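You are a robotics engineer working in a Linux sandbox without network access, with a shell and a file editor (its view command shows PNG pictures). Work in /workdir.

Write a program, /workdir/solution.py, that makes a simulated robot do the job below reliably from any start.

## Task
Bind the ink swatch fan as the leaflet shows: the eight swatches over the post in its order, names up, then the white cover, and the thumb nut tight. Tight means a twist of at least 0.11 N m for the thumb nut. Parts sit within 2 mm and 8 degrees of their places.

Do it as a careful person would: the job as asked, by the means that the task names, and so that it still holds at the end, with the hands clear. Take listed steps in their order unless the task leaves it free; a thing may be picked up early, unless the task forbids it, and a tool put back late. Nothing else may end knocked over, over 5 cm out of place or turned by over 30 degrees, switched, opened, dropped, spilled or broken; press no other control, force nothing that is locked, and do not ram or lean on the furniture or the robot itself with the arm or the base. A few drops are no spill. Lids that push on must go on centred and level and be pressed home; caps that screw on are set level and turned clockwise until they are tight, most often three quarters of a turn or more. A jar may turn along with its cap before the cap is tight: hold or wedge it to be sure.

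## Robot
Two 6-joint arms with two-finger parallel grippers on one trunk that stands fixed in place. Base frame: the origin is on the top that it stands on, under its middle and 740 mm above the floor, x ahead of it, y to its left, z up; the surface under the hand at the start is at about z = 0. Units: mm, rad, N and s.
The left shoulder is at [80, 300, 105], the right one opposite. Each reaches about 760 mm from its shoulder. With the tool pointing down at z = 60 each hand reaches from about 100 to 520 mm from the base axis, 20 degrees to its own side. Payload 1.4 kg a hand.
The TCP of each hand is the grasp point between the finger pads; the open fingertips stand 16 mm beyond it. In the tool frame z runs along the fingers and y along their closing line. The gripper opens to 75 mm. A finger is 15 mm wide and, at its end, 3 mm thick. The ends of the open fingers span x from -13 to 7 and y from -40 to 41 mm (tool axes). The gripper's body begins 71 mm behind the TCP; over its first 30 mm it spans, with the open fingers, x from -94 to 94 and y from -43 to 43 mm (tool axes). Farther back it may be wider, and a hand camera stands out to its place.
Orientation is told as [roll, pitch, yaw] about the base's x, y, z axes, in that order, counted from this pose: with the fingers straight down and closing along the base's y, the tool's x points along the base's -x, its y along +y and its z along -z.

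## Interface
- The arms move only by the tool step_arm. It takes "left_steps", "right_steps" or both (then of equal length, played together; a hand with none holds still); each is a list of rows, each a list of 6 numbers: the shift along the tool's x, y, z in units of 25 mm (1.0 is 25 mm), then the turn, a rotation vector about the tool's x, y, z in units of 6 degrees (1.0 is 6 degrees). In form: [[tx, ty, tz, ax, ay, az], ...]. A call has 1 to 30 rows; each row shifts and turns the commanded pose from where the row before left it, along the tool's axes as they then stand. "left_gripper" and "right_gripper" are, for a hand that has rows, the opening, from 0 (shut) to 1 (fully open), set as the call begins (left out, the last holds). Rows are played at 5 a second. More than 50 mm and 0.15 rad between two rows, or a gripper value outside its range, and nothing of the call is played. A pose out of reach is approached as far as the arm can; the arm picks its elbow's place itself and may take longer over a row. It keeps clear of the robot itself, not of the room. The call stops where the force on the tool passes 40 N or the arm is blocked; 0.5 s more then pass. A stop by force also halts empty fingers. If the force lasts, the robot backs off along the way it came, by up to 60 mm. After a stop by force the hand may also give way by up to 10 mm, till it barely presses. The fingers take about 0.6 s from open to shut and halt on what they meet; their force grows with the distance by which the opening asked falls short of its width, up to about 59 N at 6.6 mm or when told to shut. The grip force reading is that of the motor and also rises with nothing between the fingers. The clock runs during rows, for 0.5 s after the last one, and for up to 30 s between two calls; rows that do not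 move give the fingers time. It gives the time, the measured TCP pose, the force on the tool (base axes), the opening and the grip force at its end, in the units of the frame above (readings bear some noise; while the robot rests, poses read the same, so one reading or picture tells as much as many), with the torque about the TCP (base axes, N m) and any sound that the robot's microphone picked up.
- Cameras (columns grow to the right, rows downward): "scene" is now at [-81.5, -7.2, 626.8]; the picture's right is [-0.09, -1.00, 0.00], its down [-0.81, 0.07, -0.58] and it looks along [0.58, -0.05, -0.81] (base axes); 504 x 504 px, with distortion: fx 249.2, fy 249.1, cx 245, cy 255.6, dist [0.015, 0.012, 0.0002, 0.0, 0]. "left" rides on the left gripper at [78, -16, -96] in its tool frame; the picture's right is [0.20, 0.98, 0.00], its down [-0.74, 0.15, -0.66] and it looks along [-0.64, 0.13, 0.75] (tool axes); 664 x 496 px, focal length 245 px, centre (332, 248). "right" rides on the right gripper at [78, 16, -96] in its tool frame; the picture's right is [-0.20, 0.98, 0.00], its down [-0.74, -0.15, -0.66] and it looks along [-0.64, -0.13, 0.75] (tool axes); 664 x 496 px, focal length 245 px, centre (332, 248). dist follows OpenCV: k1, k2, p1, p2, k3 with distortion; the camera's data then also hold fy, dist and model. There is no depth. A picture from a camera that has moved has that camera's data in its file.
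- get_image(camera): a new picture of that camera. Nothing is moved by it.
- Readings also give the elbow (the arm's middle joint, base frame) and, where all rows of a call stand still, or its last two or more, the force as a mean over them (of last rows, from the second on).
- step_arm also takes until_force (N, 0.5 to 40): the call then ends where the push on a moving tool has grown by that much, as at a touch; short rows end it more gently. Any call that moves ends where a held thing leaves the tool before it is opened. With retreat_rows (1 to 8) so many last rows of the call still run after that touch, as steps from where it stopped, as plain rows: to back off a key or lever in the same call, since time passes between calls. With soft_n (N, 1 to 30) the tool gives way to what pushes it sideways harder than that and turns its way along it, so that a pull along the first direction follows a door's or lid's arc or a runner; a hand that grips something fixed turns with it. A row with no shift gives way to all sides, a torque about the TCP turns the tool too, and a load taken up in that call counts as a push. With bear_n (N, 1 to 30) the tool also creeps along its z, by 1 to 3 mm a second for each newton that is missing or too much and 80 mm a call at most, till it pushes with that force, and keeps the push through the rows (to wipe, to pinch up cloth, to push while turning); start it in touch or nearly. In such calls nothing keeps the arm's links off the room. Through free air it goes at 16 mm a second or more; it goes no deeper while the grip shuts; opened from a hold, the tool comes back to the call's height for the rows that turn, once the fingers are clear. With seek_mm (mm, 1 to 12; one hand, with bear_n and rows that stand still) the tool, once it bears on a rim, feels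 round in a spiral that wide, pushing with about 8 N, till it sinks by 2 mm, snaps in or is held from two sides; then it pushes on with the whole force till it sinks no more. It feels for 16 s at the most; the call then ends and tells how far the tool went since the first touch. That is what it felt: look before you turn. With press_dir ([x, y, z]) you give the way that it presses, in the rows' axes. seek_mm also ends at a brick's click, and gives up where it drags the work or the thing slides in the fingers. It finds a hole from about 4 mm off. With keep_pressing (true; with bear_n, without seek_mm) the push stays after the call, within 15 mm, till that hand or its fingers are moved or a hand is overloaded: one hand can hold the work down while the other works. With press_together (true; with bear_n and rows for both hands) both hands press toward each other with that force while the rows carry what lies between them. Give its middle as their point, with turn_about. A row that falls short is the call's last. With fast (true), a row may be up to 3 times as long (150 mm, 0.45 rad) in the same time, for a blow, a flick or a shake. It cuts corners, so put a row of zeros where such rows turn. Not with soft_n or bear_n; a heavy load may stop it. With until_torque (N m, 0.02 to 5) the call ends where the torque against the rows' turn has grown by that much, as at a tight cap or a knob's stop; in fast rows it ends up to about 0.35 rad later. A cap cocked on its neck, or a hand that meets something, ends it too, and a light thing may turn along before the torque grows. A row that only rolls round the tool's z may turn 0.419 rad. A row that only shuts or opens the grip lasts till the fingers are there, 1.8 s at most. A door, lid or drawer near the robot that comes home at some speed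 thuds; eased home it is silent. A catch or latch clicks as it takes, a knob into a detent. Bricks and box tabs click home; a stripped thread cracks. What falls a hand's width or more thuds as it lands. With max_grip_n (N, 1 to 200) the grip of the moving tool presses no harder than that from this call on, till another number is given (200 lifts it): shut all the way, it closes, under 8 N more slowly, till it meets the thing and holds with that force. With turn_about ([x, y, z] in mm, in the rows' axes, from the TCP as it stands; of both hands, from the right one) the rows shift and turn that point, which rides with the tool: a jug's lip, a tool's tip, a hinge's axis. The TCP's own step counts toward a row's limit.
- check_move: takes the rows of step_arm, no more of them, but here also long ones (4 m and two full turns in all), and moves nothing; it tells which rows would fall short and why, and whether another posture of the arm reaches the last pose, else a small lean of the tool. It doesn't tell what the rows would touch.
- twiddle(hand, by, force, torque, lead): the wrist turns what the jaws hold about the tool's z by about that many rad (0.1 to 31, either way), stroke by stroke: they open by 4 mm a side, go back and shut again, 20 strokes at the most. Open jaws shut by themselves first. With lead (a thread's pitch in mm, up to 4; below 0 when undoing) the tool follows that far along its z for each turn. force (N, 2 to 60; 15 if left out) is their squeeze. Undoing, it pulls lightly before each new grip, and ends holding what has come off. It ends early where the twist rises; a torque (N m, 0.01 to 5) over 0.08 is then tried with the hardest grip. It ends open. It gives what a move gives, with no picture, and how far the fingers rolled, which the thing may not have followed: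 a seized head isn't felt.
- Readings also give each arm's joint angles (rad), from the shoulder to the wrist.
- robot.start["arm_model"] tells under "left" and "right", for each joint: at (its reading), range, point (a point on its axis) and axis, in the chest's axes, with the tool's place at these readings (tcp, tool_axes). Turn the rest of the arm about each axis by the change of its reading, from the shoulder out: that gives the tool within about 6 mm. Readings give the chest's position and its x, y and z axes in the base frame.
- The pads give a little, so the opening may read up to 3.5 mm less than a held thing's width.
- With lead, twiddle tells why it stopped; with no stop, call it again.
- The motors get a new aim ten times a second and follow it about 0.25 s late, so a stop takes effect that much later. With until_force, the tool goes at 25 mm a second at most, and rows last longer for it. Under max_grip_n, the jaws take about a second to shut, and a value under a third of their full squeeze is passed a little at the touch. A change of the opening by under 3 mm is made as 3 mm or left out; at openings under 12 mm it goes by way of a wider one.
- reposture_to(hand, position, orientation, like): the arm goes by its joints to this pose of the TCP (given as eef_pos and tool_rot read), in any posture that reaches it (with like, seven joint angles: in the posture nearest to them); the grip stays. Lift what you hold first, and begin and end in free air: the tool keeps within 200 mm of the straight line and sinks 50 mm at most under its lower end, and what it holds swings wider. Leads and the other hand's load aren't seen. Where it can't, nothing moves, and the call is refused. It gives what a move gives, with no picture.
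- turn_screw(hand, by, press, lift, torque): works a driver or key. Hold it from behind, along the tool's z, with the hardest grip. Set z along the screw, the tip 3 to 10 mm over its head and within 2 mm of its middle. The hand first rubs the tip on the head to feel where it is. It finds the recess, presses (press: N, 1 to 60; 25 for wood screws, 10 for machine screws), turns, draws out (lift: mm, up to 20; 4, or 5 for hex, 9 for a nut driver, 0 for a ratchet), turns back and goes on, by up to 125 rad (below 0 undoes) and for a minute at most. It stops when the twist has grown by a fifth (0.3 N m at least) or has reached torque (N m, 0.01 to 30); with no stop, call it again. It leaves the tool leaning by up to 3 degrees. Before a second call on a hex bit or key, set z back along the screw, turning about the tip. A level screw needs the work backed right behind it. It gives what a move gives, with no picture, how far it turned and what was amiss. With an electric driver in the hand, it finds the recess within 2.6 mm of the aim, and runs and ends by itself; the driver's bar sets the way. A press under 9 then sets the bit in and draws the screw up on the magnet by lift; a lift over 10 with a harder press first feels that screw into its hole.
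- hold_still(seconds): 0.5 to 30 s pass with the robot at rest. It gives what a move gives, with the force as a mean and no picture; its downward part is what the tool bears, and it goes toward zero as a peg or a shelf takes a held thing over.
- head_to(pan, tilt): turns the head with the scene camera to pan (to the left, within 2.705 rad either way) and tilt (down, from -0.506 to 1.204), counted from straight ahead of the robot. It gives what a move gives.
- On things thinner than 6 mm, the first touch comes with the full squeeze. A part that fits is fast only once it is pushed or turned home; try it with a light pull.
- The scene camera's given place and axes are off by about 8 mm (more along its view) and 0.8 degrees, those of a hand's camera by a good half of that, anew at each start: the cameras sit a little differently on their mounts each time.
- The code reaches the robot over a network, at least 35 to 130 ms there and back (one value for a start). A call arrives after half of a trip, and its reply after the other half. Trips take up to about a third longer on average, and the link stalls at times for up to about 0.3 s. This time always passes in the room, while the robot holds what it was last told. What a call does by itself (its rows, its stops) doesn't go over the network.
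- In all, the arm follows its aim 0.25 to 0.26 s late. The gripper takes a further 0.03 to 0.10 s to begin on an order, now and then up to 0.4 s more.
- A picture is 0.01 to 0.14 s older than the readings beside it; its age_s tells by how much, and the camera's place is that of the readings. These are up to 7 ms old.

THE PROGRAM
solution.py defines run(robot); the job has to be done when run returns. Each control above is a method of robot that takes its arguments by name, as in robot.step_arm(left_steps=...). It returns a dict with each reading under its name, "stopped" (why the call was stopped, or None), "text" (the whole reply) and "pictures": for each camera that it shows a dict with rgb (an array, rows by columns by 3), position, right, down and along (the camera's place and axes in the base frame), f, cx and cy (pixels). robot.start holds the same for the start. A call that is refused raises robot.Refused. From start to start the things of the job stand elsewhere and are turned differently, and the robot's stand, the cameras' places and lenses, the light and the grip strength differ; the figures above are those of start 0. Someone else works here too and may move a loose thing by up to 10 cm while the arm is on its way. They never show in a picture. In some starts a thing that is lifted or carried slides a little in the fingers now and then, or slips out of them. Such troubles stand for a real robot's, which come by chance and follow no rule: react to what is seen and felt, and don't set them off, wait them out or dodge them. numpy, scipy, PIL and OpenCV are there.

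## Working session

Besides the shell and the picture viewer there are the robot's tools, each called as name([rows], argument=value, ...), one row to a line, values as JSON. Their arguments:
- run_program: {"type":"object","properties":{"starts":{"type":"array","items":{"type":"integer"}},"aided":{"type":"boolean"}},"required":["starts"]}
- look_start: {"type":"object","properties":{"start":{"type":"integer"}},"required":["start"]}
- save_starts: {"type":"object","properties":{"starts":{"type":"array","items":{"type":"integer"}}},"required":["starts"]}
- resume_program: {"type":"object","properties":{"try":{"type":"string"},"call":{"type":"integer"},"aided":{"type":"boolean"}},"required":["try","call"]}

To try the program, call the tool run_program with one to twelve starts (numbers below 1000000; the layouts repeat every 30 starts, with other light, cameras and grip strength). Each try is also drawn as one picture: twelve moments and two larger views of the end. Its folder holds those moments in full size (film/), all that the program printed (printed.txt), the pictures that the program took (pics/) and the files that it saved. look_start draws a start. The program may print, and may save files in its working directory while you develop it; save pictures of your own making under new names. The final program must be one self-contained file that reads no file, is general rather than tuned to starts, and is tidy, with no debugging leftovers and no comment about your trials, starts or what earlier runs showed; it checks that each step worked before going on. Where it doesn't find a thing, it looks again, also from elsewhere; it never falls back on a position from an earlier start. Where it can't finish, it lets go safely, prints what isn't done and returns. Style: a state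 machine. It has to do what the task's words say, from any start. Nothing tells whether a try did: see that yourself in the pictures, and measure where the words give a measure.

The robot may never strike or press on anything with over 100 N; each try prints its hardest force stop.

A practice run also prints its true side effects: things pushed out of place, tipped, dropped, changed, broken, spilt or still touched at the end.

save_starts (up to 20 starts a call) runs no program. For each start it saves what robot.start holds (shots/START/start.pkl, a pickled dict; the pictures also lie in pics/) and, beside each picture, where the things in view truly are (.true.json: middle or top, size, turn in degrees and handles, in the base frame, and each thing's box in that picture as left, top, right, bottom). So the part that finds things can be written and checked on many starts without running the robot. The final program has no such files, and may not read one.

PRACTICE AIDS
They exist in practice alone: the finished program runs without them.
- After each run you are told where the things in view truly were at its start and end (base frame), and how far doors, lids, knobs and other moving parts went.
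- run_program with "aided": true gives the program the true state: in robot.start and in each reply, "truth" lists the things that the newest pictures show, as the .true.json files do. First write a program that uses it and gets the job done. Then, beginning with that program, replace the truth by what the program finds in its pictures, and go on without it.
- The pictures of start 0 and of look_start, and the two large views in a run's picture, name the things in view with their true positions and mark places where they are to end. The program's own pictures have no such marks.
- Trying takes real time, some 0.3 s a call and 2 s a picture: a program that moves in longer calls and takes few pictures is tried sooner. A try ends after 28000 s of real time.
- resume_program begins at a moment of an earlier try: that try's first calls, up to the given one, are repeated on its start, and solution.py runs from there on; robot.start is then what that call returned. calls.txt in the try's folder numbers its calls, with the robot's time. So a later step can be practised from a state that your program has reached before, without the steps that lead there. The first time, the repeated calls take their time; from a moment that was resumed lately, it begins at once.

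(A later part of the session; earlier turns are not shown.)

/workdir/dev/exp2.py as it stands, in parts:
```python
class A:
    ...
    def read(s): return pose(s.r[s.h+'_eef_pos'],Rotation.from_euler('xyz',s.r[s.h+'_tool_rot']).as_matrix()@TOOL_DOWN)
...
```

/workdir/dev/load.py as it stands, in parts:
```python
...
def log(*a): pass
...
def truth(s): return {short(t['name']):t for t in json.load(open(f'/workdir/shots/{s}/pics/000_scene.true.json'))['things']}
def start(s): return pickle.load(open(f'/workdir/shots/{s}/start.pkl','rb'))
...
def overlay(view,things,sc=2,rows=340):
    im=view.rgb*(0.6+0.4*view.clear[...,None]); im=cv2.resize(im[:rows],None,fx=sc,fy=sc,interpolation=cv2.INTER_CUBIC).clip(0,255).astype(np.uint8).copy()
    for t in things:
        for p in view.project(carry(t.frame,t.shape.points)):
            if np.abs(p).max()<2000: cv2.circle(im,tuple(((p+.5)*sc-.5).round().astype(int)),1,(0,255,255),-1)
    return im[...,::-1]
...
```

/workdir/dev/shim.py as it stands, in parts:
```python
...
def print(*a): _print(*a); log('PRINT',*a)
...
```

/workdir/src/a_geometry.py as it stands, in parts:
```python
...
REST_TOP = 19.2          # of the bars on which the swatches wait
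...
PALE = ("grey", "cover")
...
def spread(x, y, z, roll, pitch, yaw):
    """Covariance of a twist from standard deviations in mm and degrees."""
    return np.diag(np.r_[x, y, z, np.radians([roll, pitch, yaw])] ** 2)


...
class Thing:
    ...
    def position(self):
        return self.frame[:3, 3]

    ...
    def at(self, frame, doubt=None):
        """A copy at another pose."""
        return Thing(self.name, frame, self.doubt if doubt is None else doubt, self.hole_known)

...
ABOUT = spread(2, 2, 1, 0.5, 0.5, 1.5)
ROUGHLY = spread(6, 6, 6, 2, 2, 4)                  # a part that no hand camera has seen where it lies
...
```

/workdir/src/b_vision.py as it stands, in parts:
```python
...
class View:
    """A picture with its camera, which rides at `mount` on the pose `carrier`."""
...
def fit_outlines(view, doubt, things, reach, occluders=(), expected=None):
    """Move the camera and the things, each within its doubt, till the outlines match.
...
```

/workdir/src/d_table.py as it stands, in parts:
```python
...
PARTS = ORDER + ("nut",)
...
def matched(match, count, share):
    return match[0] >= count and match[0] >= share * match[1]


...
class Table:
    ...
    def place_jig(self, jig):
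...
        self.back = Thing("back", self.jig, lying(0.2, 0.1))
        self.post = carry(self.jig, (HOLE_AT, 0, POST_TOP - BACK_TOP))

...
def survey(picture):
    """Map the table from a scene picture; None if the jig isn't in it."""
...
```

```bash
cd /workdir; cat src/d_table.py
```

```text
# ---------------------------------------------------------------- what is on the table

PARTS = ORDER + ("nut",)
SURPRISE = floating(6, 1.5)                 # how far off a pose may be if its picture doesn't fit
ON_POST = spread(0.25, 0.25, 1, 0.2, 0.2, 0.1)
ANY_LEAN = (spread(8, 8, 8, 8, 6, 6), spread(8, 8, 6, 30, 30, 1))     # of a plate, of the nut
CLOSE_RANGE = 280.0
IN_HAND = spread(1.5, 0.3, 1.2, 0.5, 2, 0.5)    # a part between the pads, in the tool's axes
SLIPPED = spread(8, 0.5, 10, 1, 12, 1)


def pinched(held):
    """A held part's pose in the tool frame, centred between the pads and a plate squared to them."""
    frame = held.frame
    if held.name != "nut":
        side = frame[:3, 1] * np.sign(frame[1, 1])
        frame = nudge(frame, np.r_[0, 0, 0, np.cross(side, (0, 1, 0))])
    return shifted(frame, (0, -frame[1, 3], 0))


def matched(match, count, share):
    return match[0] >= count and match[0] >= share * match[1]


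def settle(part):
    """Level a part that lies level on the table, the board or its rest; tells whether it does."""
    floors = np.array([0, BOARD_TOP, REST_TOP]) + part.shape.size[2]
    floor = floors[np.abs(floors - part.position[2]).argmin()]
    lean, gap = (10, 4) if part.name == "nut" else (2.5, 1.5)
    level = tilt_of(part.frame) < np.radians(lean) and abs(floor - part.position[2]) < gap
    if level:
        part.frame = flat_pose(*part.position[:2], floor, yaw_of(part.frame))
    return level


def looks_right(view, part, match, occluders=()):
    return matched(match, 25, 0.6) and colour_share(view, part, occluders) > 0.15


def refit(view, part, occluders):
    """Fit a part that isn't quite where it was thought to be: the best copy of it, with its match."""
    level = [flat_pose(*part.position[:2], floor + part.shape.size[2], yaw_of(part.frame))
             for floor in (BOARD_TOP, REST_TOP, 0)]
    guesses = [(frame, lying(8, 6)) for frame in level] + [(part.frame, ANY_LEAN[part.name == "nut"])]
    fits = []
    for frame, doubt in guesses:
        trial = part.at(frame, doubt)
        match_colours(view, [trial], doubt, False, occluders)
        fits.append((trial, fit_outlines(view, FIXED, [trial], 5, occluders)[1][part.name]))
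        if matched(fits[-1][1], 25, 0.8):
            break
    return max(fits, key=lambda fit: fit[1][0] / max(fit[1][1], 1))


class Sighting:
    """A fit of a hand camera's pose, and of the things in its view, to a picture."""

    def __init__(self, view, tool, doubt, surprise, table, occluders):
        view.carrier, self.surprise = tool, surprise
        near = [thing.at(thing.frame) for thing in table.landmarks()
                if view.sees(carry(thing.frame, thing.shape.points)).sum() > 10]
        landmarks = [thing for thing in near if thing.doubt is not ROUGHLY]
        if surprise.any():
            match_colours(view, [thing for thing in landmarks if thing.name != "blocks"],
                          doubt + surprise, True, occluders)
        self.remaining, self.matches = fit_outlines(view, doubt + surprise, landmarks, 8, occluders, tool)
        self.carrier, self.things = view.carrier, {thing.name: thing for thing in near}
        self.found, self.missed = set(), set()
        for part in near:
            if part.name in table.loose and np.linalg.norm(part.position - view.eye) < CLOSE_RANGE:
                self.check(view, table.loose[part.name], occluders)
        self.total = np.sum([(0, 0), *self.matches.values()], 0)
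        self.share = self.total[0] / max(self.total[1], 1) - 0.03 * surprise.any()

    def check(self, view, part, occluders):
        name = part.name
        if name in self.matches and looks_right(view, self.things[name], self.matches[name], occluders):
            self.found.add(name)
        elif len(find_edges(view, part, 1, occluders)[0]) > 0.5 * part.shape.rim.sum():
            trial, match = refit(view, part, occluders)
            if looks_right(view, trial, match, occluders):
                self.things[name], self.matches[name] = trial, match
                self.found.add(name)
            else:
                self.missed.add(name)


class Table:
    """The board with its jig, the parts that lie loose and those that are bound."""

    def __init__(self, jig):
        self.place_jig(jig)
        self.loose, self.bound, self.rests = {}, [], []
        self.nut = None         # once it is on the post
        self.rejected = []      # finds that a closer look didn't bear out
        self.lightness = {name: [] for name in PALE}

    def place_jig(self, jig):
        self.jig = flat_pose(*jig[:2, 3], BACK_TOP, yaw_of(jig))
        self.board = Thing("board", shifted(self.jig, (BOARD_TOP - BACK_TOP) * UP), lying(0.3, 0.05))
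        self.blocks = Thing("blocks", shifted(self.jig, (BLOCK_TOP - BACK_TOP) * UP), FIXED)
        self.back = Thing("back", self.jig, lying(0.2, 0.1))
        self.post = carry(self.jig, (HOLE_AT, 0, POST_TOP - BACK_TOP))

    @property
    def top(self):
        """The uppermost plate in the jig."""
        return self.bound[-1] if self.bound else self.back

    def solids(self):
        return [self.back, *self.bound, *self.loose.values()] + [self.nut] * bool(self.nut)

    def landmarks(self):
        return [self.board, self.blocks, self.top, *self.loose.values()] + [self.nut] * bool(self.nut)

    def behind_board(self, points):
        """How far points lie beyond the board's far edge, where the leaflet stands."""
        return (points - self.jig[:3, 3]) @ self.jig[:3, 1] * np.sign(self.jig[0, 1]) - BOARD_WIDTH / 2

    def heights(self, points, without=None):
        """The height of whatever stands at each point, with some room around it."""
        along, across = np.abs(carry(inverse(self.jig), points)[..., :2]).T
        local = carry(inverse(self.jig), points)[..., :2]
        layers = [BOARD_TOP * ((along < BOARD_LENGTH / 2 + 2) & (across < BOARD_WIDTH / 2 + 2)),
                  self.top.position[2] * ((along < 68) & (across < 27)),
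                  POST_TOP * (np.hypot(local[:, 0] - HOLE_AT, across) < 8),
                  PIN_TOP * (np.hypot(local[:, 0] - PIN_AT[0], across - PIN_AT[1]) < 8),
                  np.clip((self.behind_board(points) - LEAFLET_GAP) / np.tan(LEAFLET_LEAN), 0, LEAFLET_HEIGHT)]
        layers += [REST_TOP * rest.covers(points, -6) for rest in self.rests]
        layers += [thing.position[2] * thing.covers(points, 4)
                   for thing in self.loose.values() if thing.name != without]
        return np.max(layers, 0)

    def find_missing(self, view):
        """Search a picture for the parts that aren't bound and whose places aren't known."""
        for name in sorted(PARTS[len(self.bound):], key=lambda name: name in PALE):
            if name in self.loose and self.loose[name].doubt is not ROUGHLY:
                continue
            taken = [thing for thing in self.solids() if thing.name != name]
            taken += [thing for thing in self.rejected if thing.name == name]
            height = (BOARD_TOP if name == "nut" else REST_TOP) + SHAPES[name].size[2]
            points = grid(*(np.arange(middle + low, middle + high, CELL) for middle, (low, high)
                            in zip(self.jig[:2, 3], ((-270, 175), (-430, 430)))), height)
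            score, frame = search_plane(view, name, points, taken)
            log("find", name, round(score, 2), frame[:2, 3])
            if score > 0.3:
                self.loose[name] = Thing(name, frame, ROUGHLY, hole_known=name == "nut")

    def reject(self, name):
        if name in self.loose:
            self.rejected.append(self.loose.pop(name))

    def tell_pale_apart(self):
        """The cover is lighter than the grey swatch; swap them if close looks say otherwise."""
        grey, cover = (self.lightness[name] for name in PALE)
        if grey and cover and all(name in self.loose for name in PALE) and max(grey) > max(cover) + 0.05:
            places = [self.loose[name].frame for name in PALE]
            for name, frame in zip(PALE, places[::-1]):
                self.loose[name] = Thing(name, frame, ROUGHLY)
            self.lightness = dict(zip(PALE, (cover, grey)))

    def scene_view(self, picture):
        """A later scene picture, lined up on the board."""
        view = View(picture)
        view.balance(self.board, self.solids())
        fit_outlines(view, floating(8, 0.8), [self.board.at(self.board.frame)], 8, self.solids())
        return view

    def accept(self, view, seat):
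        """Count a part as bound if a picture shows it at its place."""
        is_nut = seat.name == "nut"
        seen = seat.at(shifted(seat.frame, 5 * is_nut * UP), ON_POST if is_nut else lying(1, 1))
        _, matches = fit_outlines(view, FIXED, [seen], 5)
        shift, turned = np.split(twist_between(seat.frame, seen.frame), 2)
        rival = 0 if is_nut else colour_share(view, self.top)
        log("accept", matches, colour_share(view, seen), rival, shift, np.degrees(turned))
        if not (looks_right(view, seen, matches[seat.name]) and colour_share(view, seen) > 0.7 * rival
                and np.linalg.norm(shift[:2]) < 2.5 and abs(turned[2]) < np.radians(4)):
            return False
        if is_nut:
            self.nut = seen
        else:
            seat.frame = flat_pose(*seen.position[:2], seat.position[2], yaw_of(seen.frame))
            self.bound.append(seat)
        return True

    def observe(self, arm):
        """Take a hand picture and fit to it the load, the arm's error and the things in view."""
        view = arm.view()
        doubt = arm.error.advance(arm.joints)
        view.carrier = arm.tool
        view.balance(self.board, self.solids() + arm.loads)
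        if arm.held:
            self.fit_load(arm, view)
        occluders = self.solids() + arm.loads
        fits = []
        for surprise in (0 * SURPRISE, SURPRISE):
            fits.append(Sighting(view, arm.tool, doubt, surprise, self, occluders))
            if fits[-1].share > 0.8:
                break
        best = max(fits, key=lambda fit: fit.share)
        view.carrier = best.carrier
        view.debug = dict(total=best.total, matches=best.matches, innovation=twist_between(arm.tool, view.carrier), tries=len(fits), things=list(best.things.values()), joints=arm.joints, twist=twist_between(arm.read_pose, view.carrier), remaining=best.remaining, doubt=doubt, holes={})
        if not matched(best.total, 40, 0.5):
            return view
        view.seen.add("table")
        arm.error.learn(twist_between(arm.read_pose, view.carrier), doubt, best.surprise, best.remaining)
        for name, seen in best.things.items():
            if self.nut and name == "nut" and looks_right(view, seen, best.matches[name]):
                self.nut.frame = flat_pose(*self.post[:2], seen.position[2], 0)
                view.seen.add(name)
            elif name in best.found:
                seen.doubt = CLOSELY if settle(seen) else ABOUT
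                self.find_hole(view, seen, occluders)
                self.loose[name] = seen
                if name in PALE:
                    self.lightness[name].append(lightness(view, seen, occluders))
                view.seen.add(name)
            elif name in best.missed:
                self.loose[name].doubt = ROUGHLY
        return view

    @staticmethod
    def find_hole(view, plate, occluders):
        if plate.hole_known:
            return
        evidence = hole_evidence(view, plate, occluders)
        view.debug["holes"][plate.name] = evidence
        if abs(evidence) > 0.3:
            plate.hole_known = True
            if evidence < 0:
                plate.frame = plate.frame @ HALF_TURN

    @staticmethod
    def fit_load(arm, view):
        """Fit the held part, which may have slid or tipped between the pads."""
        close, tool = view.with_fingers(), view.carrier
        for coarse in (False, True):
            load = arm.held.at(tool @ pinched(arm.held), in_axes(tool, IN_HAND))
            if coarse:
                match_colours(close, [load], in_axes(tool, SLIPPED), False)
            _, matches = fit_outlines(close, FIXED, [load], 5)
            view.load_match = matches[load.name], round(colour_share(close, load), 2)
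            if looks_right(close, load, matches[load.name]):
                arm.held.frame = inverse(close.carrier) @ load.frame
                view.seen.add("load")
                return


def survey(picture):
    """Map the table from a scene picture; None if the jig isn't in it."""
    view = View(picture)
    ahead = grid(np.arange(260.0, 380.0, 8), np.arange(-100.0, 100.0, 8), BOARD_TOP).reshape(-1, 3)
    view.board_colour = lit_colour(view.sample(view.project(ahead)))
    score, frame = search_plane(view, "back", grid(np.arange(140, 500, CELL), np.arange(-260, 260, CELL), BACK_TOP))
    if score < 0.3:
        return None
    back = Thing("back", frame, lying(3, 3))
    fit_outlines(view, FIXED, [back], 2)
    table = Table(back.frame)
    view.balance(table.board, [back])
    table.find_missing(view)
    for part in table.loose.values():
        part.doubt = lying(3, 3)
        fit_outlines(view, FIXED, [part], 3, table.solids())
    board = table.board.at(table.board.frame, lying(4, 2))
    parts = [thing.at(thing.frame, lying(5, 3)) for thing in table.loose.values()]
    things = [board, back, *parts]
    fit_outlines(view, spread(0.02, 0.02, 12, 0.6, 0.6, 0.01), things, 5, things)
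    table.place_jig(board.frame)
    table.loose = {part.name: part.at(part.frame, ROUGHLY if part.name == "nut" else ABOUT)
                   for part in parts}
    table.rests = [part for part in parts if part.name != "nut"]
    return table
```

```bash
cd /workdir; cat src/e_plan.py
```

```text
# ---------------------------------------------------------------- planning

TRAVEL_HEIGHT = 63.0        # of the fingertips and the load, over the post
THREADING_HOLD = 40.0       # where along a plate it is held for threading: beside its hole
PITCHES = np.radians([0, -8, -15, -22, -29])
ALL_ROUND = np.radians(np.arange(0, 360, 15))
FINGER_ENDS = np.array([(x, y, 16.0) for x in (-4.2, 7) for y in (-20, 20)])


def clear_opening(name):
    return grip_width(name) + 14


def gripper_points(name):
    """Points on the gripper's underside, from shut on a part to opened around it."""
    inner, outer = grip_width(name) / 2 + 1, clear_opening(name) / 2 + 3
    fingers = [(x, side * y, z) for z in np.arange(16, -63, -6.0) for side in (1, -1)
               for x in np.linspace(-4.2 - 0.9 * (16 - z), 7 + 0.1 * (16 - z), 2 + int((16 - z) / 8))
               for y in (inner, outer + 0.25 * (16 - z))]
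    body = grid(np.linspace(-98, 98, 17), np.linspace(-66, 66, 12), -60).reshape(-1, 3)
    return np.vstack([fingers, body])


GRIPPER = {name: gripper_points(name) for name in PARTS}


def raised(tool, held=None):
    """The pose lifted to the height at which the hand travels."""
    points = carry(tool, FINGER_ENDS if held is None else np.vstack([FINGER_ENDS, held.corners()]))
    return shifted(tool, max(TRAVEL_HEIGHT - points[:, 2].min(), 0) * UP)


class Grasp:
    """A way for an arm to hold a part; yaw, pitch and the place along it are in the part's frame."""

    def __init__(self, arm, yaw, pitch, along):
        self.arm, self.pitch, self.along = arm, pitch, along
        self.spin = turn(yaw * UP) @ turn((0, pitch, 0)) @ TOOL_DOWN

    def tool(self, part, floor=-np.inf):
        """The tool's pose on a part, with the fingers' ends no lower than the floor."""
        depth = NUT_HEAD - 1.5 if part.name == "nut" else thickness(part.name) + 2
        tool = part.frame @ pose((self.along, 0, -depth) - self.spin @ TIP, self.spin)
        return shifted(tool, max(floor - carry(tool, FINGER_ENDS)[:, 2].min(), 0) * UP)


class Planner:
    """Chooses how to take a part and, if need be, where to lay it out for a better hold."""

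    def __init__(self, table, arms):
        self.table, self.arms = table, arms

    def floor(self, part):
        """The height of the board or the table under a part."""
        local = carry(inverse(self.table.jig), part.corners())
        over_board = (np.abs(local[:, :2]) < (BOARD_LENGTH / 2, BOARD_WIDTH / 2)).all(1).any()
        return BOARD_TOP if over_board and part.corners()[:, 2].min() > BOARD_TOP - 3 else 0.0

    def clear(self, tool, name):
        """Whether the hand touches nothing at a pose, but for the named part."""
        points = carry(tool, GRIPPER[name])
        return (points[:, 2] > self.table.heights(points, name) - 1.5).all()

    def lookout(self, point, variant):
        """An arm and a pose from which its camera sees a point; each variant gives another view."""
        options = []
        for arm in self.arms:
            for back, pitch in itertools.product((0, 50, 100), PITCHES):
                over = arm.pointing(np.r_[point[:2], (105, 80, 130)[variant]], pitch, (0, 0.9, -0.9)[variant])
                tool = shifted(over, back * arm.pointing(point)[:3, 0])
                score = min(arm.solve(tool)[1], 0.2) + 0.2 * pitch - 0.001 * back
                options.append((score + 1e-5 * arm.outside * point[1] - (not self.clear(tool, "red")), arm, tool))
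        return max(options, key=lambda option: option[0])[1:]

    def roll_range(self, arm):
        """The least and the greatest roll that an upright hand can take at the nut."""
        def furthest(rolls):
            free = [arm.solve(arm.pointing(self.table.post + 15 * UP, 0, roll))[1] > 0.08 for roll in rolls]
            return rolls[max(np.argmin(free + [False]) - 1, 0)]

        return [furthest(side * np.arange(0.6, 1.85, 0.1)) for side in (-1, 1)]

    def freedom(self, grasp, part, floor):
        """The arm's margin to its limits at and over a grasp; below 0 if the hand would collide."""
        tool = grasp.tool(part, floor)
        margin = grasp.arm.solve(tool)[1]
        if margin < 0:
            return margin
        if not self.clear(tool, part.name):
            return -1.0
        return min(margin, grasp.arm.solve(raised(tool))[1])

    def seat(self, name):
        """A part at its place in the jig."""
        base = self.table.jig @ pose((HOLE_AT * (name == "nut"), 0, 0))
        top = self.table.top.position[2] + SHAPES[name].size[2]
        return Thing(name, flat_pose(*base[:2, 3], top, yaw_of(base)), lying(0.6, 0.6), True)

    def threading_grasps(self, name):
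        """Holds that keep the hole in the camera's view, with their margins at the post."""
        seat = self.seat(name)
        if name == "nut":
            margins = {arm: min(arm.solve(arm.pointing(seat.position + lift * UP, 0, roll))[1]
                                for roll in (-0.8, 0, 0.8) for lift in (0, 35)) for arm in self.arms}
            return [(margins[arm], Grasp(arm, yaw, 0, 0)) for arm in self.arms for yaw in ALL_ROUND]
        grasps = [Grasp(arm, np.pi, pitch, THREADING_HOLD) for arm in self.arms for pitch in PITCHES]
        rated = [(min(grasp.arm.solve(tool)[1] for tool in (grasp.tool(seat), raised(grasp.tool(seat)))),
                  grasp) for grasp in grasps]
        return [(margin, grasp) for margin, grasp in rated if margin > 0]

    def best(self, rated_grasps, parts, least):
        """The grasp that suits all the poses of a part best, if its margin is at least `least`."""
        best_score, best_grasp = -np.inf, None
        for margin, grasp in rated_grasps:
            for part in parts:
                if margin >= least:
                    margin = min(margin, self.freedom(grasp, part, self.floor(part)))
            score = min(margin, 0.25) - 0.25 * abs(grasp.pitch) - 0.001 * abs(grasp.along)
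            if margin >= least and score > best_score:
                best_score, best_grasp = score, grasp
        return best_grasp

    def free_places(self, name):
        """Poses at which a part can lie on the bare board, those nearest the jig first."""
        jig, (length, width, height) = self.table.jig, SHAPES[name].size
        outline = grid(np.linspace(-length / 2 - 3, length / 2 + 3, 11),
                       np.linspace(-width / 2 - 6, width / 2 + 6, 5), 0).reshape(-1, 3)
        inner = (np.abs(outline[:, :2]) < (0.45 * length, 0.45 * width)).all(1)
        centres = carry(jig, grid(np.arange(-140, 141, 20.0), np.arange(-110, 111, 10.0), 0)).reshape(-1, 3)
        places = []
        for yaw in yaw_of(jig) + ALL_ROUND:
            points = centres[:, None] + outline @ turn(yaw * UP).T
            heights = self.table.heights(points.reshape(-1, 3), name).reshape(len(centres), -1)
            free = (heights <= BOARD_TOP).all(1) & (heights[:, inner] == BOARD_TOP).all(1)
            places += [flat_pose(*centre[:2], BOARD_TOP + height, yaw) for centre in centres[free]]
        return sorted(places, key=lambda place: np.linalg.norm(place[:2, 3] - jig[:2, 3] + (80, 0)))

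    def place_for(self, arm):
        """A free place where an arm can lay down its load as it holds it, or None."""
        for place in self.free_places(arm.held.name):
            tool = place @ inverse(arm.held.frame)
            if arm.solve(tool)[1] > 0.1 and self.clear(shifted(tool, 5 * UP), arm.held.name):
                return place
        return None

    def plan(self, part):
        """A grasp and where to lay the part out, or None for straight to the post; else None."""
        threading = self.threading_grasps(part.name)
        yaws, alongs = (ALL_ROUND, [0]) if part.name == "nut" else ((0, np.pi), (0, -35, 35))
        carrying = [Grasp(arm, yaw, pitch, along) for arm in self.arms for yaw in yaws
                    for pitch in PITCHES[::2] for along in alongs]
        carrying = [(self.freedom(grasp, part, self.floor(part)), grasp) for grasp in carrying]
        for least in (0.15, 0.08, 0.03):
            grasp = self.best(threading, [part], least)
            if grasp:
                return grasp, None
            if max([0] + [margin for margin, _ in threading]) < least:
                continue
            for place in self.free_places(part.name):
                laid = part.at(place)
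                grasp = self.best(threading, [laid], least) and self.best(carrying, [laid], least)
                if grasp:
                    return grasp, place
        return None
```

```bash
cd /workdir; cat src/f_job.py
```

```text
# ---------------------------------------------------------------- the job

GRIP_FORCE = 25.0
TURNING_FORCE = 35.0    # the pads slip on the nut at well over the twist asked for
TIGHT = 0.16            # N m beyond the wrist's friction; the task asks for 0.11
THREAD_PITCH = 1.0
PRESS_DEPTH = 3.0       # how far a command goes into a surface to keep a light push on it
MAX_ATTEMPTS, MAX_TOUCHES, MAX_STROKES = 12, 14, 30
HEAD_POSES = ((0.0, 0.95), (0.45, 0.95), (-0.45, 0.95), (0.0, 0.7))
LOOKOUTS = ((-30, -190), (40, -150), (30, 220), (-40, 160))     # from the jig
FAR_LOOKOUTS = ((-110, 0), (40, 0), (-90, -300), (70, -300), (70, 320), (-90, 320))


class Job:
    """A state machine: each state is a method that returns the next one, or None at the end."""

    def __init__(self, robot):
        self.robot = robot
        self.arms = [Arm(robot, "left"), Arm(robot, "right")]
        self.arm = self.arms[0]     # the one at work
        self.table = self.planner = self.grasp = self.place = None
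        self.attempts = dict.fromkeys(PARTS, 0)
        self.strokes = []           # the wrist's twist as read along each stroke on the nut
        self.tight = False

    @property
    def name(self):
        """The part that is next."""
        return PARTS[len(self.table.bound)]

    @property
    def part(self):
        return self.table.loose.get(self.name)

    def attempt(self):
        """Count another attempt at the next part; False when there have been too many."""
        self.attempts[self.name] += 1
        return self.attempts[self.name] <= MAX_ATTEMPTS

    def step(self, state):
        try:
            return state()
        except (Interrupted, self.robot.Refused) as reason:
            print(f"{state.__name__}: {reason}")
            if state == self.give_up:
                return self.report
            return self.recover if self.table and self.attempt() else self.give_up

    # ------------------------------------------------------------ moves and looks

    def travel(self, arm, tool, **options):
        """Go up, across and down to a pose, with the other arm out of the way."""
        for other in self.arms:
            if other is not arm and np.linalg.norm(other.tool[:2, 3] - tool[:2, 3]) < 330:
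                self.park(other)
        self.arm = arm
        arm.arrive(raised(arm.tool, arm.held), raised(tool, arm.held), tool, **options)

    def park(self, arm):
        home = pose((230, 440 * arm.outside, 140), TOOL_DOWN)
        if np.linalg.norm(arm.tool[:3, 3] - home[:3, 3]) > 30:
            arm.move(shifted(raised(arm.tool), 15 * UP), home, step=35)

    def look_at(self, point, variant=0):
        """Look at a point on the table with a hand camera; other variants look from elsewhere."""
        arm, tool = self.planner.lookout(point, variant)
        self.travel(arm, tool, opening=FULL_OPENING)
        return self.table.observe(arm)

    def look_from_above(self):
        for arm in self.arms:
            self.park(arm)
        return self.robot.get_image(camera="scene")["pictures"]["scene"]

    def check_load(self):
        """Look at the held part; interrupts the state if it is gone or can't be made out."""
        if not (self.arm.holds() and any("load" in self.table.observe(self.arm).seen for _ in range(2))):
            raise Interrupted(f"the {self.name} part isn't as it was in the fingers")

    def release(self):
        self.arm.grip(clear_opening(self.name))
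        self.arm.held = None
        self.arm.move(raised(self.arm.tool))

    def on_post(self, bottom, aim=(0, 0, 0)):
        """The tool's pose that holds the load level around the post, its underside at a height."""
        held, seat = self.arm.held, self.planner.seat(self.name).frame
        seat = shifted(seat, aim + (bottom + held.shape.size[2] - seat[2, 3]) * UP)
        if self.name == "nut":
            seat = flat_pose(*seat[:3, 3], yaw_of(self.arm.pointing(seat[:3, 3]) @ held.frame))
        return seat @ inverse(held.frame)

    def miss(self):
        """Where the load's hole opens, counted from the top of the post."""
        load = self.arm.loads[0]
        mouth = carry(load.frame, (HOLE_AT * (load.name != "nut"), 0, -load.shape.size[2]))
        return mouth - self.table.post

    # ------------------------------------------------------------ finding things

    def survey(self):
        """Map the table with the scene camera."""
        for pan, tilt in HEAD_POSES:
            self.robot.head_to(pan=pan, tilt=tilt)
            self.table = survey(self.look_from_above())
            if self.table:
                self.planner = Planner(self.table, self.arms)
                return self.calibrate
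        return self.give_up

    def calibrate(self):
        """Look over the board with both hands, which shows how far their readings are off."""
        for offset in LOOKOUTS:
            self.table.find_missing(self.look_at(self.table.jig[:3, 3] + (*offset, 0)))
        return self.locate

    def locate(self):
        """Make sure that a hand camera has seen the next part and which end has the hole."""
        if self.name in PALE:
            self.table.tell_pale_apart()
        for variant in range(3):
            if self.part is None or self.part.known:
                break
            self.look_at(self.part.position, variant)
        if self.part and self.part.known:
            return self.plan
        self.table.reject(self.name)
        return self.search

    def search(self):
        """Look for a part that isn't where it was: from above, then with the hands."""
        if not self.attempt():
            return self.give_up
        self.table.find_missing(self.table.scene_view(self.look_from_above()))
        for offset in LOOKOUTS + FAR_LOOKOUTS:
            if self.part:
                return self.locate
            self.table.find_missing(self.look_at(self.table.jig[:3, 3] + (*offset, 0)))
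        self.table.rejected.clear()
        return self.locate

    # ------------------------------------------------------------ carrying

    def plan(self):
        """Choose a grasp, and a place to lay the part out if it can't go straight to the post."""
        if not self.attempt():
            return self.give_up
        plan = self.planner.plan(self.part)
        if plan is None:
            self.part.doubt = ROUGHLY
            return self.locate
        self.grasp, self.place = plan
        log("plan", self.name, self.grasp.arm.side, round(np.degrees(self.grasp.pitch)), self.grasp.along, None if self.place is None else (self.place[:3, 3], round(np.degrees(yaw_of(self.place)))))
        return self.pick

    def pick(self):
        """Bring the fingers beside the part, shut them and lift it."""
        arm, planned = self.grasp.arm, self.part
        floor, normal = self.planner.floor(planned), planned.frame[:3, 2]
        self.travel(arm, shifted(self.grasp.tool(planned, floor), 22 * normal),
                    opening=clear_opening(self.name))
        for approach in range(5):
            seen = self.name in self.table.observe(arm).seen
            if not seen or np.abs(self.part.corners() - planned.corners()).max() > 10:
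                arm.move(raised(arm.tool))
                return self.locate
            tool = self.grasp.tool(self.part, floor)
            miss = twist_between(arm.tool, shifted(tool, 5 * normal))
            if np.linalg.norm(miss[:3]) < 2.2 and np.linalg.norm(miss[3:]) < 0.015:
                break
            arm.arrive(shifted(tool, 5 * normal))
        else:
            raise Interrupted(f"the hand doesn't get to the {self.name} part")
        on_floor = carry(tool, FINGER_ENDS)[:, 2].min() < floor + 0.5
        arm.sink(shifted(tool, -PRESS_DEPTH * on_floor * UP))
        arm.grip(0, rows=5, max_grip_n=GRIP_FORCE)
        log("grip", approach, arm.opening, arm.reading("grasp_force"), tw(twist_between(tool, arm.tool)))
        part = self.table.loose.pop(self.name)
        arm.held = part.at(inverse(arm.tool) @ part.frame)
        if arm.holds():
            arm.move(shifted(arm.tool, 25 * UP), step=10)
        self.check_load()
        log("in hand", arm.held.frame[:3, 3])
        return self.thread if self.place is None else self.lay_out

    def lay_out(self):
        """Lay the part down on the board, to take it again by a better hold."""
        arm = self.arm

        def tool():
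            level = self.place @ inverse(arm.held.frame)
            return shifted(level, max(BOARD_TOP + 1 - carry(level, FINGER_ENDS)[:, 2].min(), 0) * UP)

        self.travel(arm, shifted(tool(), 12 * UP))
        self.check_load()
        arm.sink(tool())
        self.table.loose[self.name] = arm.held.at(self.place, ROUGHLY)
        self.release()
        self.table.observe(arm)
        log("laid", self.part.known, tw(twist_between(self.place, self.part.frame)))
        return self.locate

    def recover(self):
        """After a stop or a slip: go on with what the hand still holds, or else look for it."""
        arm = self.arm
        if self.table.nut:
            arm.grip(clear_opening("nut"))
            arm.held = None
            arm.move(raised(arm.tool))
            return self.regrip
        if arm.holds():
            arm.move(raised(arm.tool, arm.held), step=10)
            if "load" in self.table.observe(arm).seen and self.place is None:
                return self.thread
            self.place = self.planner.place_for(arm)
            return self.give_up if self.place is None else self.lay_out
        near_post = arm.held and np.linalg.norm(self.miss()[:2]) < 30
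        self.release()
        return self.confirm if near_post else self.locate

    # ------------------------------------------------------------ binding

    def thread(self):
        """Let the hole down on the post in light touches till it slips over."""
        arm, is_nut = self.arm, self.name == "nut"
        self.travel(arm, self.on_post(POST_TOP + 9))
        self.check_load()
        bias = np.zeros(3)
        for touch in range(MAX_TOUCHES):
            sweep = 0.25 * np.sqrt(max(touch - 3, 0)) * np.array([np.cos(2.4 * touch), np.sin(2.4 * touch), 0])
            aim = bias + sweep
            if arm.solve(self.on_post(POST_TOP))[1] < 0:
                break
            for _ in range(3):
                arm.arrive(self.on_post(POST_TOP + 4, aim))
                if np.linalg.norm((self.miss() - aim)[:2]) < 1.0:
                    break
            arm.sink(self.on_post(POST_TOP - 7, aim), step=1)
            if -4 < self.miss()[2] < -1.5 and not is_nut:
                arm.sink(self.on_post(POST_TOP - 10, aim), step=1)
            self.check_load()
            miss, lean = self.miss(), tilt_of(arm.loads[0].frame)
            log("touch", miss, "aim", aim, round(np.degrees(lean), 1), arm.reading("ft_force"), arm.held.frame[:3, 3])
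            if miss[2] < (-2 if is_nut else -3.5):
                if np.linalg.norm(miss[:2]) < 3 and (is_nut or lean < np.radians(3)):
                    return self.start_nut if is_nut else self.lower
            elif abs(miss[2]) < 2:
                # The part rests on the post, so its seen height tells how deep the camera misjudges it.
                ray = self.table.post - arm.camera[:3, 3]
                bias += 0.6 * (np.clip(ray * miss[2] / ray[2], -2, 2) - bias)
        self.place = self.planner.place_for(arm)
        return self.give_up if self.place is None else self.lay_out

    def lower(self):
        """Guide the plate down between the pins and let it go just over the stack."""
        arm, stack = self.arm, self.table.top.position[2]
        low = self.on_post(stack)
        arm.sink(shifted(low, (stack + 1 - carry(low, FINGER_ENDS)[:, 2].min()) * UP), step=3)
        self.check_load()
        log("lowered", self.miss()[:2], tw(twist_between(self.planner.seat(self.name).frame, arm.loads[0].frame)), arm.reading("ft_force"))
        if tilt_of(arm.loads[0].frame) > np.radians(5):
            raise Interrupted(f"the {self.name} part is caught on a pin")
        self.release()
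        return self.confirm

    def confirm(self):
        """See that the part lies at its place on the post."""
        seat = self.planner.seat(self.name)
        for variant in range(3):
            view = self.look_at(seat.position, variant) if variant else self.table.observe(self.arm)
            if self.table.accept(view, seat):
                log("bound", tw(twist_between(self.table.jig, seat.frame)))
                return self.regrip if self.table.nut else self.locate
        return self.search

    def start_nut(self):
        """The nut has caught on the thread; from here on it is turned and never lifted."""
        nut = self.arm.loads[0]
        self.table.nut = nut.at(flat_pose(*self.table.post[:2], nut.position[2], 0), ON_POST)
        self.arm.held = None
        self.arm.grip(0, rows=1, max_grip_n=TURNING_FORCE)
        return self.turn_nut

    def turn_nut(self):
        """One clockwise stroke under a light push, cut short when the twist shows the nut tight."""
        arm, post = self.arm, self.table.post
        start = arm.tool
        room = wrap(yaw_of(start) - yaw_of(arm.pointing(post))) - self.planner.roll_range(arm)[0]
        angles = np.linspace(0, room, 2 + int(room / 0.125))
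        idle = np.median(sum(self.strokes[:4], []) or [0.1])
        twists = []
        for section in np.array_split(angles, 1 + len(angles) // 7):
            arm.follow([pose(post - (PRESS_DEPTH + THREAD_PITCH * angle / (2 * np.pi)) * UP,
                             turn(-angle * UP)) @ shifted(start, -post) for angle in section])
            twists.append(arm.reading("torque")[2])
            self.tight = sum(twist > idle + TIGHT for twist in twists) >= 2
            if self.tight:
                break
        log("stroke", round(room, 2), twists, arm.opening, arm.tool[:3, 3] - post, "idle", idle)
        self.strokes.append(twists)
        self.table.nut.frame = shifted(self.table.nut.frame, -THREAD_PITCH * room / (2 * np.pi) * UP)
        arm.grip(clear_opening("nut") + 8, rows=2)
        return self.regrip

    def regrip(self):
        """Turn the open hand back and look at the nut: it is done, or is taken for another stroke."""
        arm, nut = self.arm, self.table.nut
        last_roll = self.planner.roll_range(arm)[1]

        def around(roll, lift=0.0):
            return arm.pointing(nut.position + (TIP[2] - 6 + lift) * UP, 0, roll)

        if np.linalg.norm(arm.tool[:3, 3] - around(0)[:3, 3]) > 12:
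            self.travel(arm, around(0, 20), opening=clear_opening("nut") + 8)
        roll = wrap(yaw_of(arm.tool) - yaw_of(around(0)))
        arm.follow([around(r, 3) for r in np.linspace(roll, last_roll, 3 + int((last_roll - roll) / 0.13))])
        arm.arrive(around(last_roll))
        seen = "nut" in self.table.observe(arm).seen
        gap = nut.position[2] - NUT_HEIGHT - self.table.top.position[2]
        log("nut", seen, round(gap, 1), arm.tool[:3, 3] - around(last_roll)[:3, 3])
        if seen and self.tight and gap < 2:
            return self.finish
        self.tight = False
        if len(self.strokes) >= MAX_STROKES:
            return self.give_up
        arm.grip(0, rows=4, max_grip_n=TURNING_FORCE)
        if abs(arm.opening - grip_width("nut")) > 3:
            raise Interrupted("the nut isn't between the fingers")
        return self.turn_nut

    # ------------------------------------------------------------ ending

    def finish(self):
        for arm in self.arms:
            self.park(arm)
        return self.report

    def give_up(self):
        """Set down what is held, on whatever lies under it, and take the hands away."""
        arm = self.arm
        if arm.holds():
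            corners = arm.loads[0].corners()
            drop = (corners[:, 2] - self.table.heights(corners)).min()
            arm.move(shifted(arm.tool, (3 - drop) * UP), step=5)
        arm.grip(FULL_OPENING)
        arm.held = None
        return self.finish

    def report(self):
        left = PARTS[len(self.table.bound):] if self.table else PARTS
        if self.tight:
            print("The fan is bound and its nut is tight.")
        elif self.table and self.table.nut:
            print("Not done: the nut is on the post, but not known to be tight.")
        else:
            print("Not done: these parts are not on the post:", ", ".join(left))


def run(robot):
    job = Job(robot)
    state = job.survey
    while state:
        state = job.step(state)
```

```bash
cd /workdir; cat dev/shim.py dev/load.py dev/t_survey.py dev/t_plan.py dev/build.sh dev/p.sh dev/tile.py; ls runs
```

```text
# ---- development only
import pickle, time, os, traceback
np.set_printoptions(suppress=True, linewidth=220, precision=2)
def tw(t): return np.r_[t[:3], np.degrees(t[3:])].round(1)
class Rec:
    def __init__(s, robot): s.r=robot; s.start=robot.start; s.Refused=robot.Refused; s.calls=[]; s.n=0; s.t=0
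    def __getattr__(s, name):
        def f(**kw):
            r=getattr(s.r,name)(**kw); s.n+=1; s.t=r.get('time_s',s.t)
            s.calls.append((name,kw,{**r,'pictures':{c:{k:v for k,v in p.items() if k!='rgb'} for c,p in r.get('pictures',{}).items()}}))
            if r.get('stopped'): log('STOPPED',name,r['stopped'])
            if name not in('step_arm','get_image') or any(k in kw for k in('bear_n','until_force','until_torque')): log('TEXT',name,[l for l in r['text'].split('\n') if not l.startswith(('left_','right_','chest','head','time'))])
            for k in r:
                if 'sound' in k and r[k]: log('SOUND',r[k])
            return r
        return f
REC=None; FIX=[]
_print=print
def print(*a): _print(*a); log('PRINT',*a)
LOG=[]
def log(*a): LOG.append(' '.join(str(x) for x in (f'[{REC.n} {REC.t:.0f}s]',*a))); open('log.txt','a').write(LOG[-1]+'\n')
_observe=Table.observe
def observe(self,arm,*a,**k):
    v=_observe(self,arm,*a,**k); d=v.debug
    FIX.append((arm.side,d['joints'],d['twist'],d['remaining'],d['total'],REC.n))
    log('   see',arm.side[0],tw(d['innovation']),f"n{d['tries']}",d['total'],' '.join(f'{n[:3]}{c}/{s}' for n,(c,s) in d['matches'].items()),getattr(v,'load_match',''),{n:round(h,2) for n,h in d['holes'].items()} or '')
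    im=v.rgb*(0.6+0.4*v.clear[...,None]); im=cv2.resize(im[:340],None,fx=2,fy=2,interpolation=cv2.INTER_CUBIC).clip(0,255).astype(np.uint8).copy()
    for t in d['things']+([arm.held.at(v.carrier@arm.held.frame)] if arm.held else []):
        for p in v.project(carry(t.frame,t.shape.points)):
            if np.abs(p).max()<2000: cv2.circle(im,tuple(((p+.5)*2-.5).round().astype(int)),1,(0,255,255),-1)
    os.makedirs('o',exist_ok=True); cv2.imwrite(f'o/{REC.n:03d}.jpg',im[...,::-1],[cv2.IMWRITE_JPEG_QUALITY,88])
    return v
Table.observe=observe
class _P(pickle.Pickler):
    def persistent_id(s,o):
        if o is REC: return 'REC'
        if isinstance(o,(type,np.ndarray)):
            for k,v in globals().items():
                if v is o and (isinstance(o,np.ndarray) or o.__module__==Job.__module__): return k
        for k,v in SHAPES.items():
            if v is o: return 'S:'+k
class _U(pickle.Unpickler):
    def persistent_load(s,k): return SHAPES[k[2:]] if k.startswith('S:') else globals()[k]
def save_job(job,state):
    os.makedirs('s',exist_ok=True)
    for a in job.arms: a.reply={k:v for k,v in a.reply.items() if k!='pictures'}
    with open(f's/{REC.n:03d}_{state}.pkl','wb') as f: _P(f).dump(job)
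def load_job(path):
    import glob
    path=glob.glob('/workdir/runs/'+path)[0]; REC.n=int(os.path.basename(path)[:3])
    return _U(open(path,'rb')).load()
def drive(job,state,stop=None):
    while state:
        if stop and stop(job,state): return state
        save_job(job,state.__name__); log('STATE',state.__name__,job.name if job.table else '')
        state=job.step(state)
    save_job(job,"end")
def _run(robot):
    job=Job(robot); drive(job,job.survey)
def run(robot):
    global REC
    REC=Rec(robot); t0=time.time()
    try: (experiment if 'experiment' in globals() else _run)(REC)
    except Exception: print(traceback.format_exc())
    _print('real',round(time.time()-t0),'cpu',round(time.process_time()))
    pickle.dump((robot.start,REC.calls,FIX),open('log.pkl','wb'))
import pickle,json,sys,time,glob
exec(''.join(open(f).read() for f in sorted(glob.glob('/workdir/src/*.py'))))
def log(*a): pass
np.set_printoptions(suppress=True,linewidth=220,precision=2)
def short(n): return n.replace(' swatch','').replace('fan front ','').replace('thumb ','').replace('fan back cover','back')
def truth(s): return {short(t['name']):t for t in json.load(open(f'/workdir/shots/{s}/pics/000_scene.true.json'))['things']}
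def start(s): return pickle.load(open(f'/workdir/shots/{s}/start.pkl','rb'))
def tw(t): return np.r_[t[:3],np.degrees(t[3:])]
def overlay(view,things,sc=2,rows=340):
    im=view.rgb*(0.6+0.4*view.clear[...,None]); im=cv2.resize(im[:rows],None,fx=sc,fy=sc,interpolation=cv2.INTER_CUBIC).clip(0,255).astype(np.uint8).copy()
    for t in things:
        for p in view.project(carry(t.frame,t.shape.points)):
            if np.abs(p).max()<2000: cv2.circle(im,tuple(((p+.5)*sc-.5).round().astype(int)),1,(0,255,255),-1)
    return im[...,::-1]
def line(v):
    d=v.debug; return f"innov {tw(d['innovation']).round(1)} n{d['tries']} {d['total']} "+' '.join(f'{n[:3]}{c}/{s}' for n,(c,s) in d['matches'].items())+' '+' '.join(f"H{n[:3]}{np.array(h,float).round(2)}" for n,h in d['holes'].items())
import os
class _U(pickle.Unpickler):
    def persistent_load(s,k): return None if k=='REC' else SHAPES[k[2:]] if k.startswith('S:') else globals()[k]
def rundir(r): return glob.glob(f'/workdir/runs/{r}*')[0]
def states(r,pat='*'): return sorted(glob.glob(rundir(r)+f'/s/*_{pat}.pkl'))
def load_state(p): return _U(open(p,'rb')).load()
_cache={}
def run_pictures(r):
    if r not in _cache:
        s,calls,fix=pickle.load(open(rundir(r)+'/log.pkl','rb'))
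        calls=[('pad',{},{})]*int(open(rundir(r)+'/log.txt').readline()[1:].split()[0])+calls
        files=[f for f in sorted(glob.glob(rundir(r)+'/pics/*.png'),key=lambda f:int(os.path.basename(f).split('_')[0])) if not os.path.basename(f).startswith('000')]
        idx=[i+1 for i,c in enumerate(calls) if c[0]=='get_image']
        files=files[len(files)-len(idx):]
        _cache[r]=calls,dict(zip(idx,files))
    return _cache[r]
class Replay:
    def __init__(s,r,n): s.r,s.n=r,n
    def get_image(s,camera):
        calls,files=run_pictures(s.r); p=dict(calls[s.n-1][2]['pictures'][camera]); p['rgb']=cv2.imread(files[s.n])[...,::-1].copy()
        return {'pictures':{camera:p}}
exec(open('/workdir/dev/load.py').read())
for s in map(int,sys.argv[1:]) if sys.argv[1:] else range(30):
    tb=survey(start(s)['pictures']['scene']); T=truth(s); off=tb.jig[:2,3]-T['back']['centre'][:2]
    e={n:np.linalg.norm(t.position[:2]-off-T[n]['centre'][:2]).round(1) for n,t in tb.loose.items()}
    print(s,off.round(0),'missing',[n for n in PARTS if n not in e],'maxerr',max(e,key=e.get),max(e.values()))
exec(open('dev/truefit.py').read().split("if __name__")[0])
seen=set()
for s in range(30):
    b=tuple(truth(s)['back']['centre'][:2])
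    if b in seen: continue
    seen.add(b); st=start(s)
    class Fake: start=st
    arms=[Arm(Fake,h) for h in('left','right')]; tb=true_things(s); tb.rests=list(tb.loose.values()); P=Planner(tb,arms); o=[]; t0=time.time()
    th=[f'{m:.2f}' for m,g in P.threading_grasps('red')]
    for n in ORDER:
        r=P.plan(tb.loose[n])
        if r is None: o.append(n+' NONE')
        else:
            g,pl=r; o.append(f"{n[:3]}:{g.arm.side[0]}{np.degrees(g.pitch):.0f}/{g.along:.0f}"+('' if pl is None else f"→({pl[0,3]-b[0]:.0f},{pl[1,3]-b[1]:.0f},{np.degrees(yaw_of(pl)):.0f}){np.degrees(P.plan(tb.loose[n].at(pl))[0].pitch):.0f}"))
        tb.bound.append(P.seat(n)); del tb.loose[n]
    print(b,th,*o,round(time.time()-t0,1))
#!/bin/bash
cd /workdir; cat src/*.py dev/shim.py "$@" > solution.py; python3 -m py_compile solution.py && wc -l solution.py
#!/bin/bash
# p.sh run : printed without the 'see' lines
grep -v '   see \|STATE' /workdir/runs/$1*/log.txt | tr -s ' ' | sed 's/\[ /[/g; s/ \]/]/g'
import sys,cv2,numpy as np
# usage: tile.py out cols scale files...
out,cols,sc=sys.argv[1],int(sys.argv[2]),float(sys.argv[3])
ims=[]
for f in sys.argv[4:]:
    crop=None
    if '@' in f: f,c=f.split('@'); crop=[int(x) for x in c.split(',')]
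    im=cv2.imread(f)
    if crop: im=im[crop[1]:crop[3],crop[0]:crop[2]]
    im=cv2.resize(im,None,fx=sc,fy=sc,interpolation=cv2.INTER_CUBIC if sc>1 else cv2.INTER_AREA)
    cv2.putText(im,f.split('/')[-1][:-4],(3,14),0,0.5,(0,0,255),1); ims.append(im)
H=max(i.shape[0] for i in ims);W=max(i.shape[1] for i in ims)
ims=[cv2.copyMakeBorder(i,0,H-i.shape[0],0,W-i.shape[1],0) for i in ims]
while len(ims)%cols: ims.append(np.zeros_like(ims[0]))
cv2.imwrite(out,np.vstack([np.hstack(ims[i:i+cols]) for i in range(0,len(ims),cols)]))
003_start2
004_start0
004_start15
004_start18
005_start2
005_start3
006_start2
007_start2
008_start2
009_start2
010_start2
011_start2
012_start2
013_start2
014_start2
```

```bash
cd /workdir; python3 - <<'E'
import re
p='src/d_table.py'; s=open(p).read()
s=s.replace("""    fit_outlines(view, spread(0.02, 0.02, 12, 0.6, 0.6, 0.01), things, 5, things)
    table.place_jig(board.frame)
    table.loose = {part.name: part.at(part.frame, ROUGHLY if part.name == "nut" else ABOUT)
                   for part in parts}
    table.rests = [part for part in parts if part.name != "nut"]
    return table
""","""    _, matches = fit_outlines(view, spread(0.02, 0.02, 12, 0.6, 0.6, 0.01), things, 5, things)
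    log("survey", matches)
    table.place_jig(board.frame)
    for part in parts:
        part.doubt = ABOUT if part.name != "nut" and matched(matches[part.name], 20, 0.5) else ROUGHLY
        table.note(part)
    return table
""")
s=s.replace("self.loose, self.bound, self.rests = {}, [], []","self.loose, self.bound = {}, []\n        self.rests = {}         # the plates as they first lay on their bars")
s=s.replace("for rest in self.rests]","for rest in self.rests.values()]")
s=s.replace("""    def reject(self, name):""","""    def note(self, part):
        self.loose[part.name] = part
        if part.doubt is not ROUGHLY and part.name != "nut" and part.position[2] > REST_TOP:
            self.rests.setdefault(part.name, part.at(part.frame))

    def reject(self, name):""")
s=s.replace("""                self.loose[name] = seen
                if name in PALE""","""                self.note(seen)
                if name in PALE""")
open(p,'w').write(s)
E
cat > dev/t_survey.py <<'E'
exec(open('/workdir/dev/load.py').read())
for s in map(int,sys.argv[1:]) if sys.argv[1:] else range(30):
    tb=survey(start(s)['pictures']['scene']); T=truth(s); off=tb.jig[:2,3]-T['back']['centre'][:2]
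    e={n:np.linalg.norm(t.position[:2]-off-T[n]['centre'][:2]).round(1) for n,t in tb.loose.items()}
    print(s,off.round(0),'missing',[n for n in PARTS if n not in e],'rough',[(n,e[n]) for n,t in tb.loose.items() if t.doubt is ROUGHLY],'maxerr',max(e,key=e.get),max(e.values()))
E
python3 dev/t_survey.py
```

```text
0 [-4.  5.] missing [] rough [('nut', np.float64(4.1))] maxerr cover 566.3
1 [6. 7.] missing [] rough [('nut', np.float64(3.1))] maxerr brown 3.2
2 [-2. -1.] missing [] rough [('nut', np.float64(1.3))] maxerr purple 2.0
3 [  9. -12.] missing [] rough [('nut', np.float64(1.6))] maxerr grey 2.8
4 [11. -7.] missing [] rough [('nut', np.float64(3.9))] maxerr nut 3.9
5 [7. 0.] missing [] rough [('nut', np.float64(1.0))] maxerr purple 7.3
6 [  6. -10.] missing [] rough [('nut', np.float64(1.7))] maxerr purple 4.7
7 [ 7. -2.] missing [] rough [('nut', np.float64(2.4))] maxerr purple 2.7
8 [7. 8.] missing [] rough [('nut', np.float64(10.7))] maxerr nut 10.7
9 [ 7. -7.] missing [] rough [('nut', np.float64(3.4))] maxerr red 3.6
10 [7. 9.] missing [] rough [('nut', np.float64(1.0))] maxerr purple 6.5
11 [ -3. -12.] missing [] rough [('nut', np.float64(1.9))] maxerr purple 3.1
12 [ -3. -11.] missing [] rough [('nut', np.float64(5.5))] maxerr cover 6.1
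13 [5. 6.] missing [] rough [('nut', np.float64(2.9))] maxerr red 3.3
14 [15. -1.] missing [] rough [('nut', np.float64(4.5))] maxerr nut 4.5
15 [14.  2.] missing [] rough [('nut', np.float64(9.8))] maxerr nut 9.8
16 [-1.  5.] missing [] rough [('nut', np.float64(4.7))] maxerr nut 4.7
17 [ 1. -5.] missing [] rough [('nut', np.float64(9.6))] maxerr nut 9.6
18 [ -0. -11.] missing [] rough [('nut', np.float64(2.2))] maxerr purple 6.1
19 [ 7. -2.] missing [] rough [('nut', np.float64(4.1))] maxerr nut 4.1
20 [ 5. 10.] missing [] rough [('nut', np.float64(1.9))] maxerr brown 2.7
21 [-10.  -1.] missing [] rough [('nut', np.float64(1.9))] maxerr orange 2.9
22 [ 9. -7.] missing [] rough [('nut', np.float64(2.6))] maxerr blue 3.3
23 [-9.  3.] missing [] rough [('nut', np.float64(1.8))] maxerr brown 3.1
24 [  7. -23.] missing [] rough [('nut', np.float64(3.4))] maxerr blue 4.1
25 [-6.  5.] missing [] rough [('nut', np.float64(3.7))] maxerr brown 4.2
26 [ 2. -0.] missing [] rough [('nut', np.float64(1.3))] maxerr purple 5.1
27 [14.  5.] missing [] rough [('nut', np.float64(6.6))] maxerr nut 6.6
28 [-4.  2.] missing [] rough [('nut', np.float64(6.0))] maxerr purple 7.2
29 [ 7. -2.] missing [] rough [('nut', np.float64(2.9))] maxerr nut 2.9
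```

```bash
cd /workdir; cat > /tmp/t.py <<'E'
exec(open('/workdir/dev/load.py').read())
def log(*a): print(*a)
pic=start(0)['pictures']['scene']
tb=survey(pic)
v=View(pic)
cv2.imwrite('view/t.png',overlay(v,list(tb.loose.values())+[tb.board],2,504))
E
python3 /tmp/t.py
```

```text
find red 0.75 [251.42  37.78]
find orange 0.57 [387.42  37.78]
find yellow 0.53 [ 381.42 -278.22]
find green 0.82 [253.42 177.78]
find blue 0.82 [ 247.42 -208.22]
find purple 0.8 [387.42 177.78]
find brown 0.82 [ 383.42 -210.22]
find nut 0.72 [ 379.42 -328.22]
find grey 0.64 [253.42 107.78]
find cover 0.31 [ 365.42 -452.22]
survey {'board': (229, 282), 'back': (92, 96), 'red': (96, 96), 'orange': (91, 96), 'yellow': (95, 96), 'green': (96, 96), 'blue': (92, 96), 'purple': (89, 96), 'brown': (96, 96), 'nut': (49, 62), 'grey': (87, 96), 'cover': (61, 96)}
```

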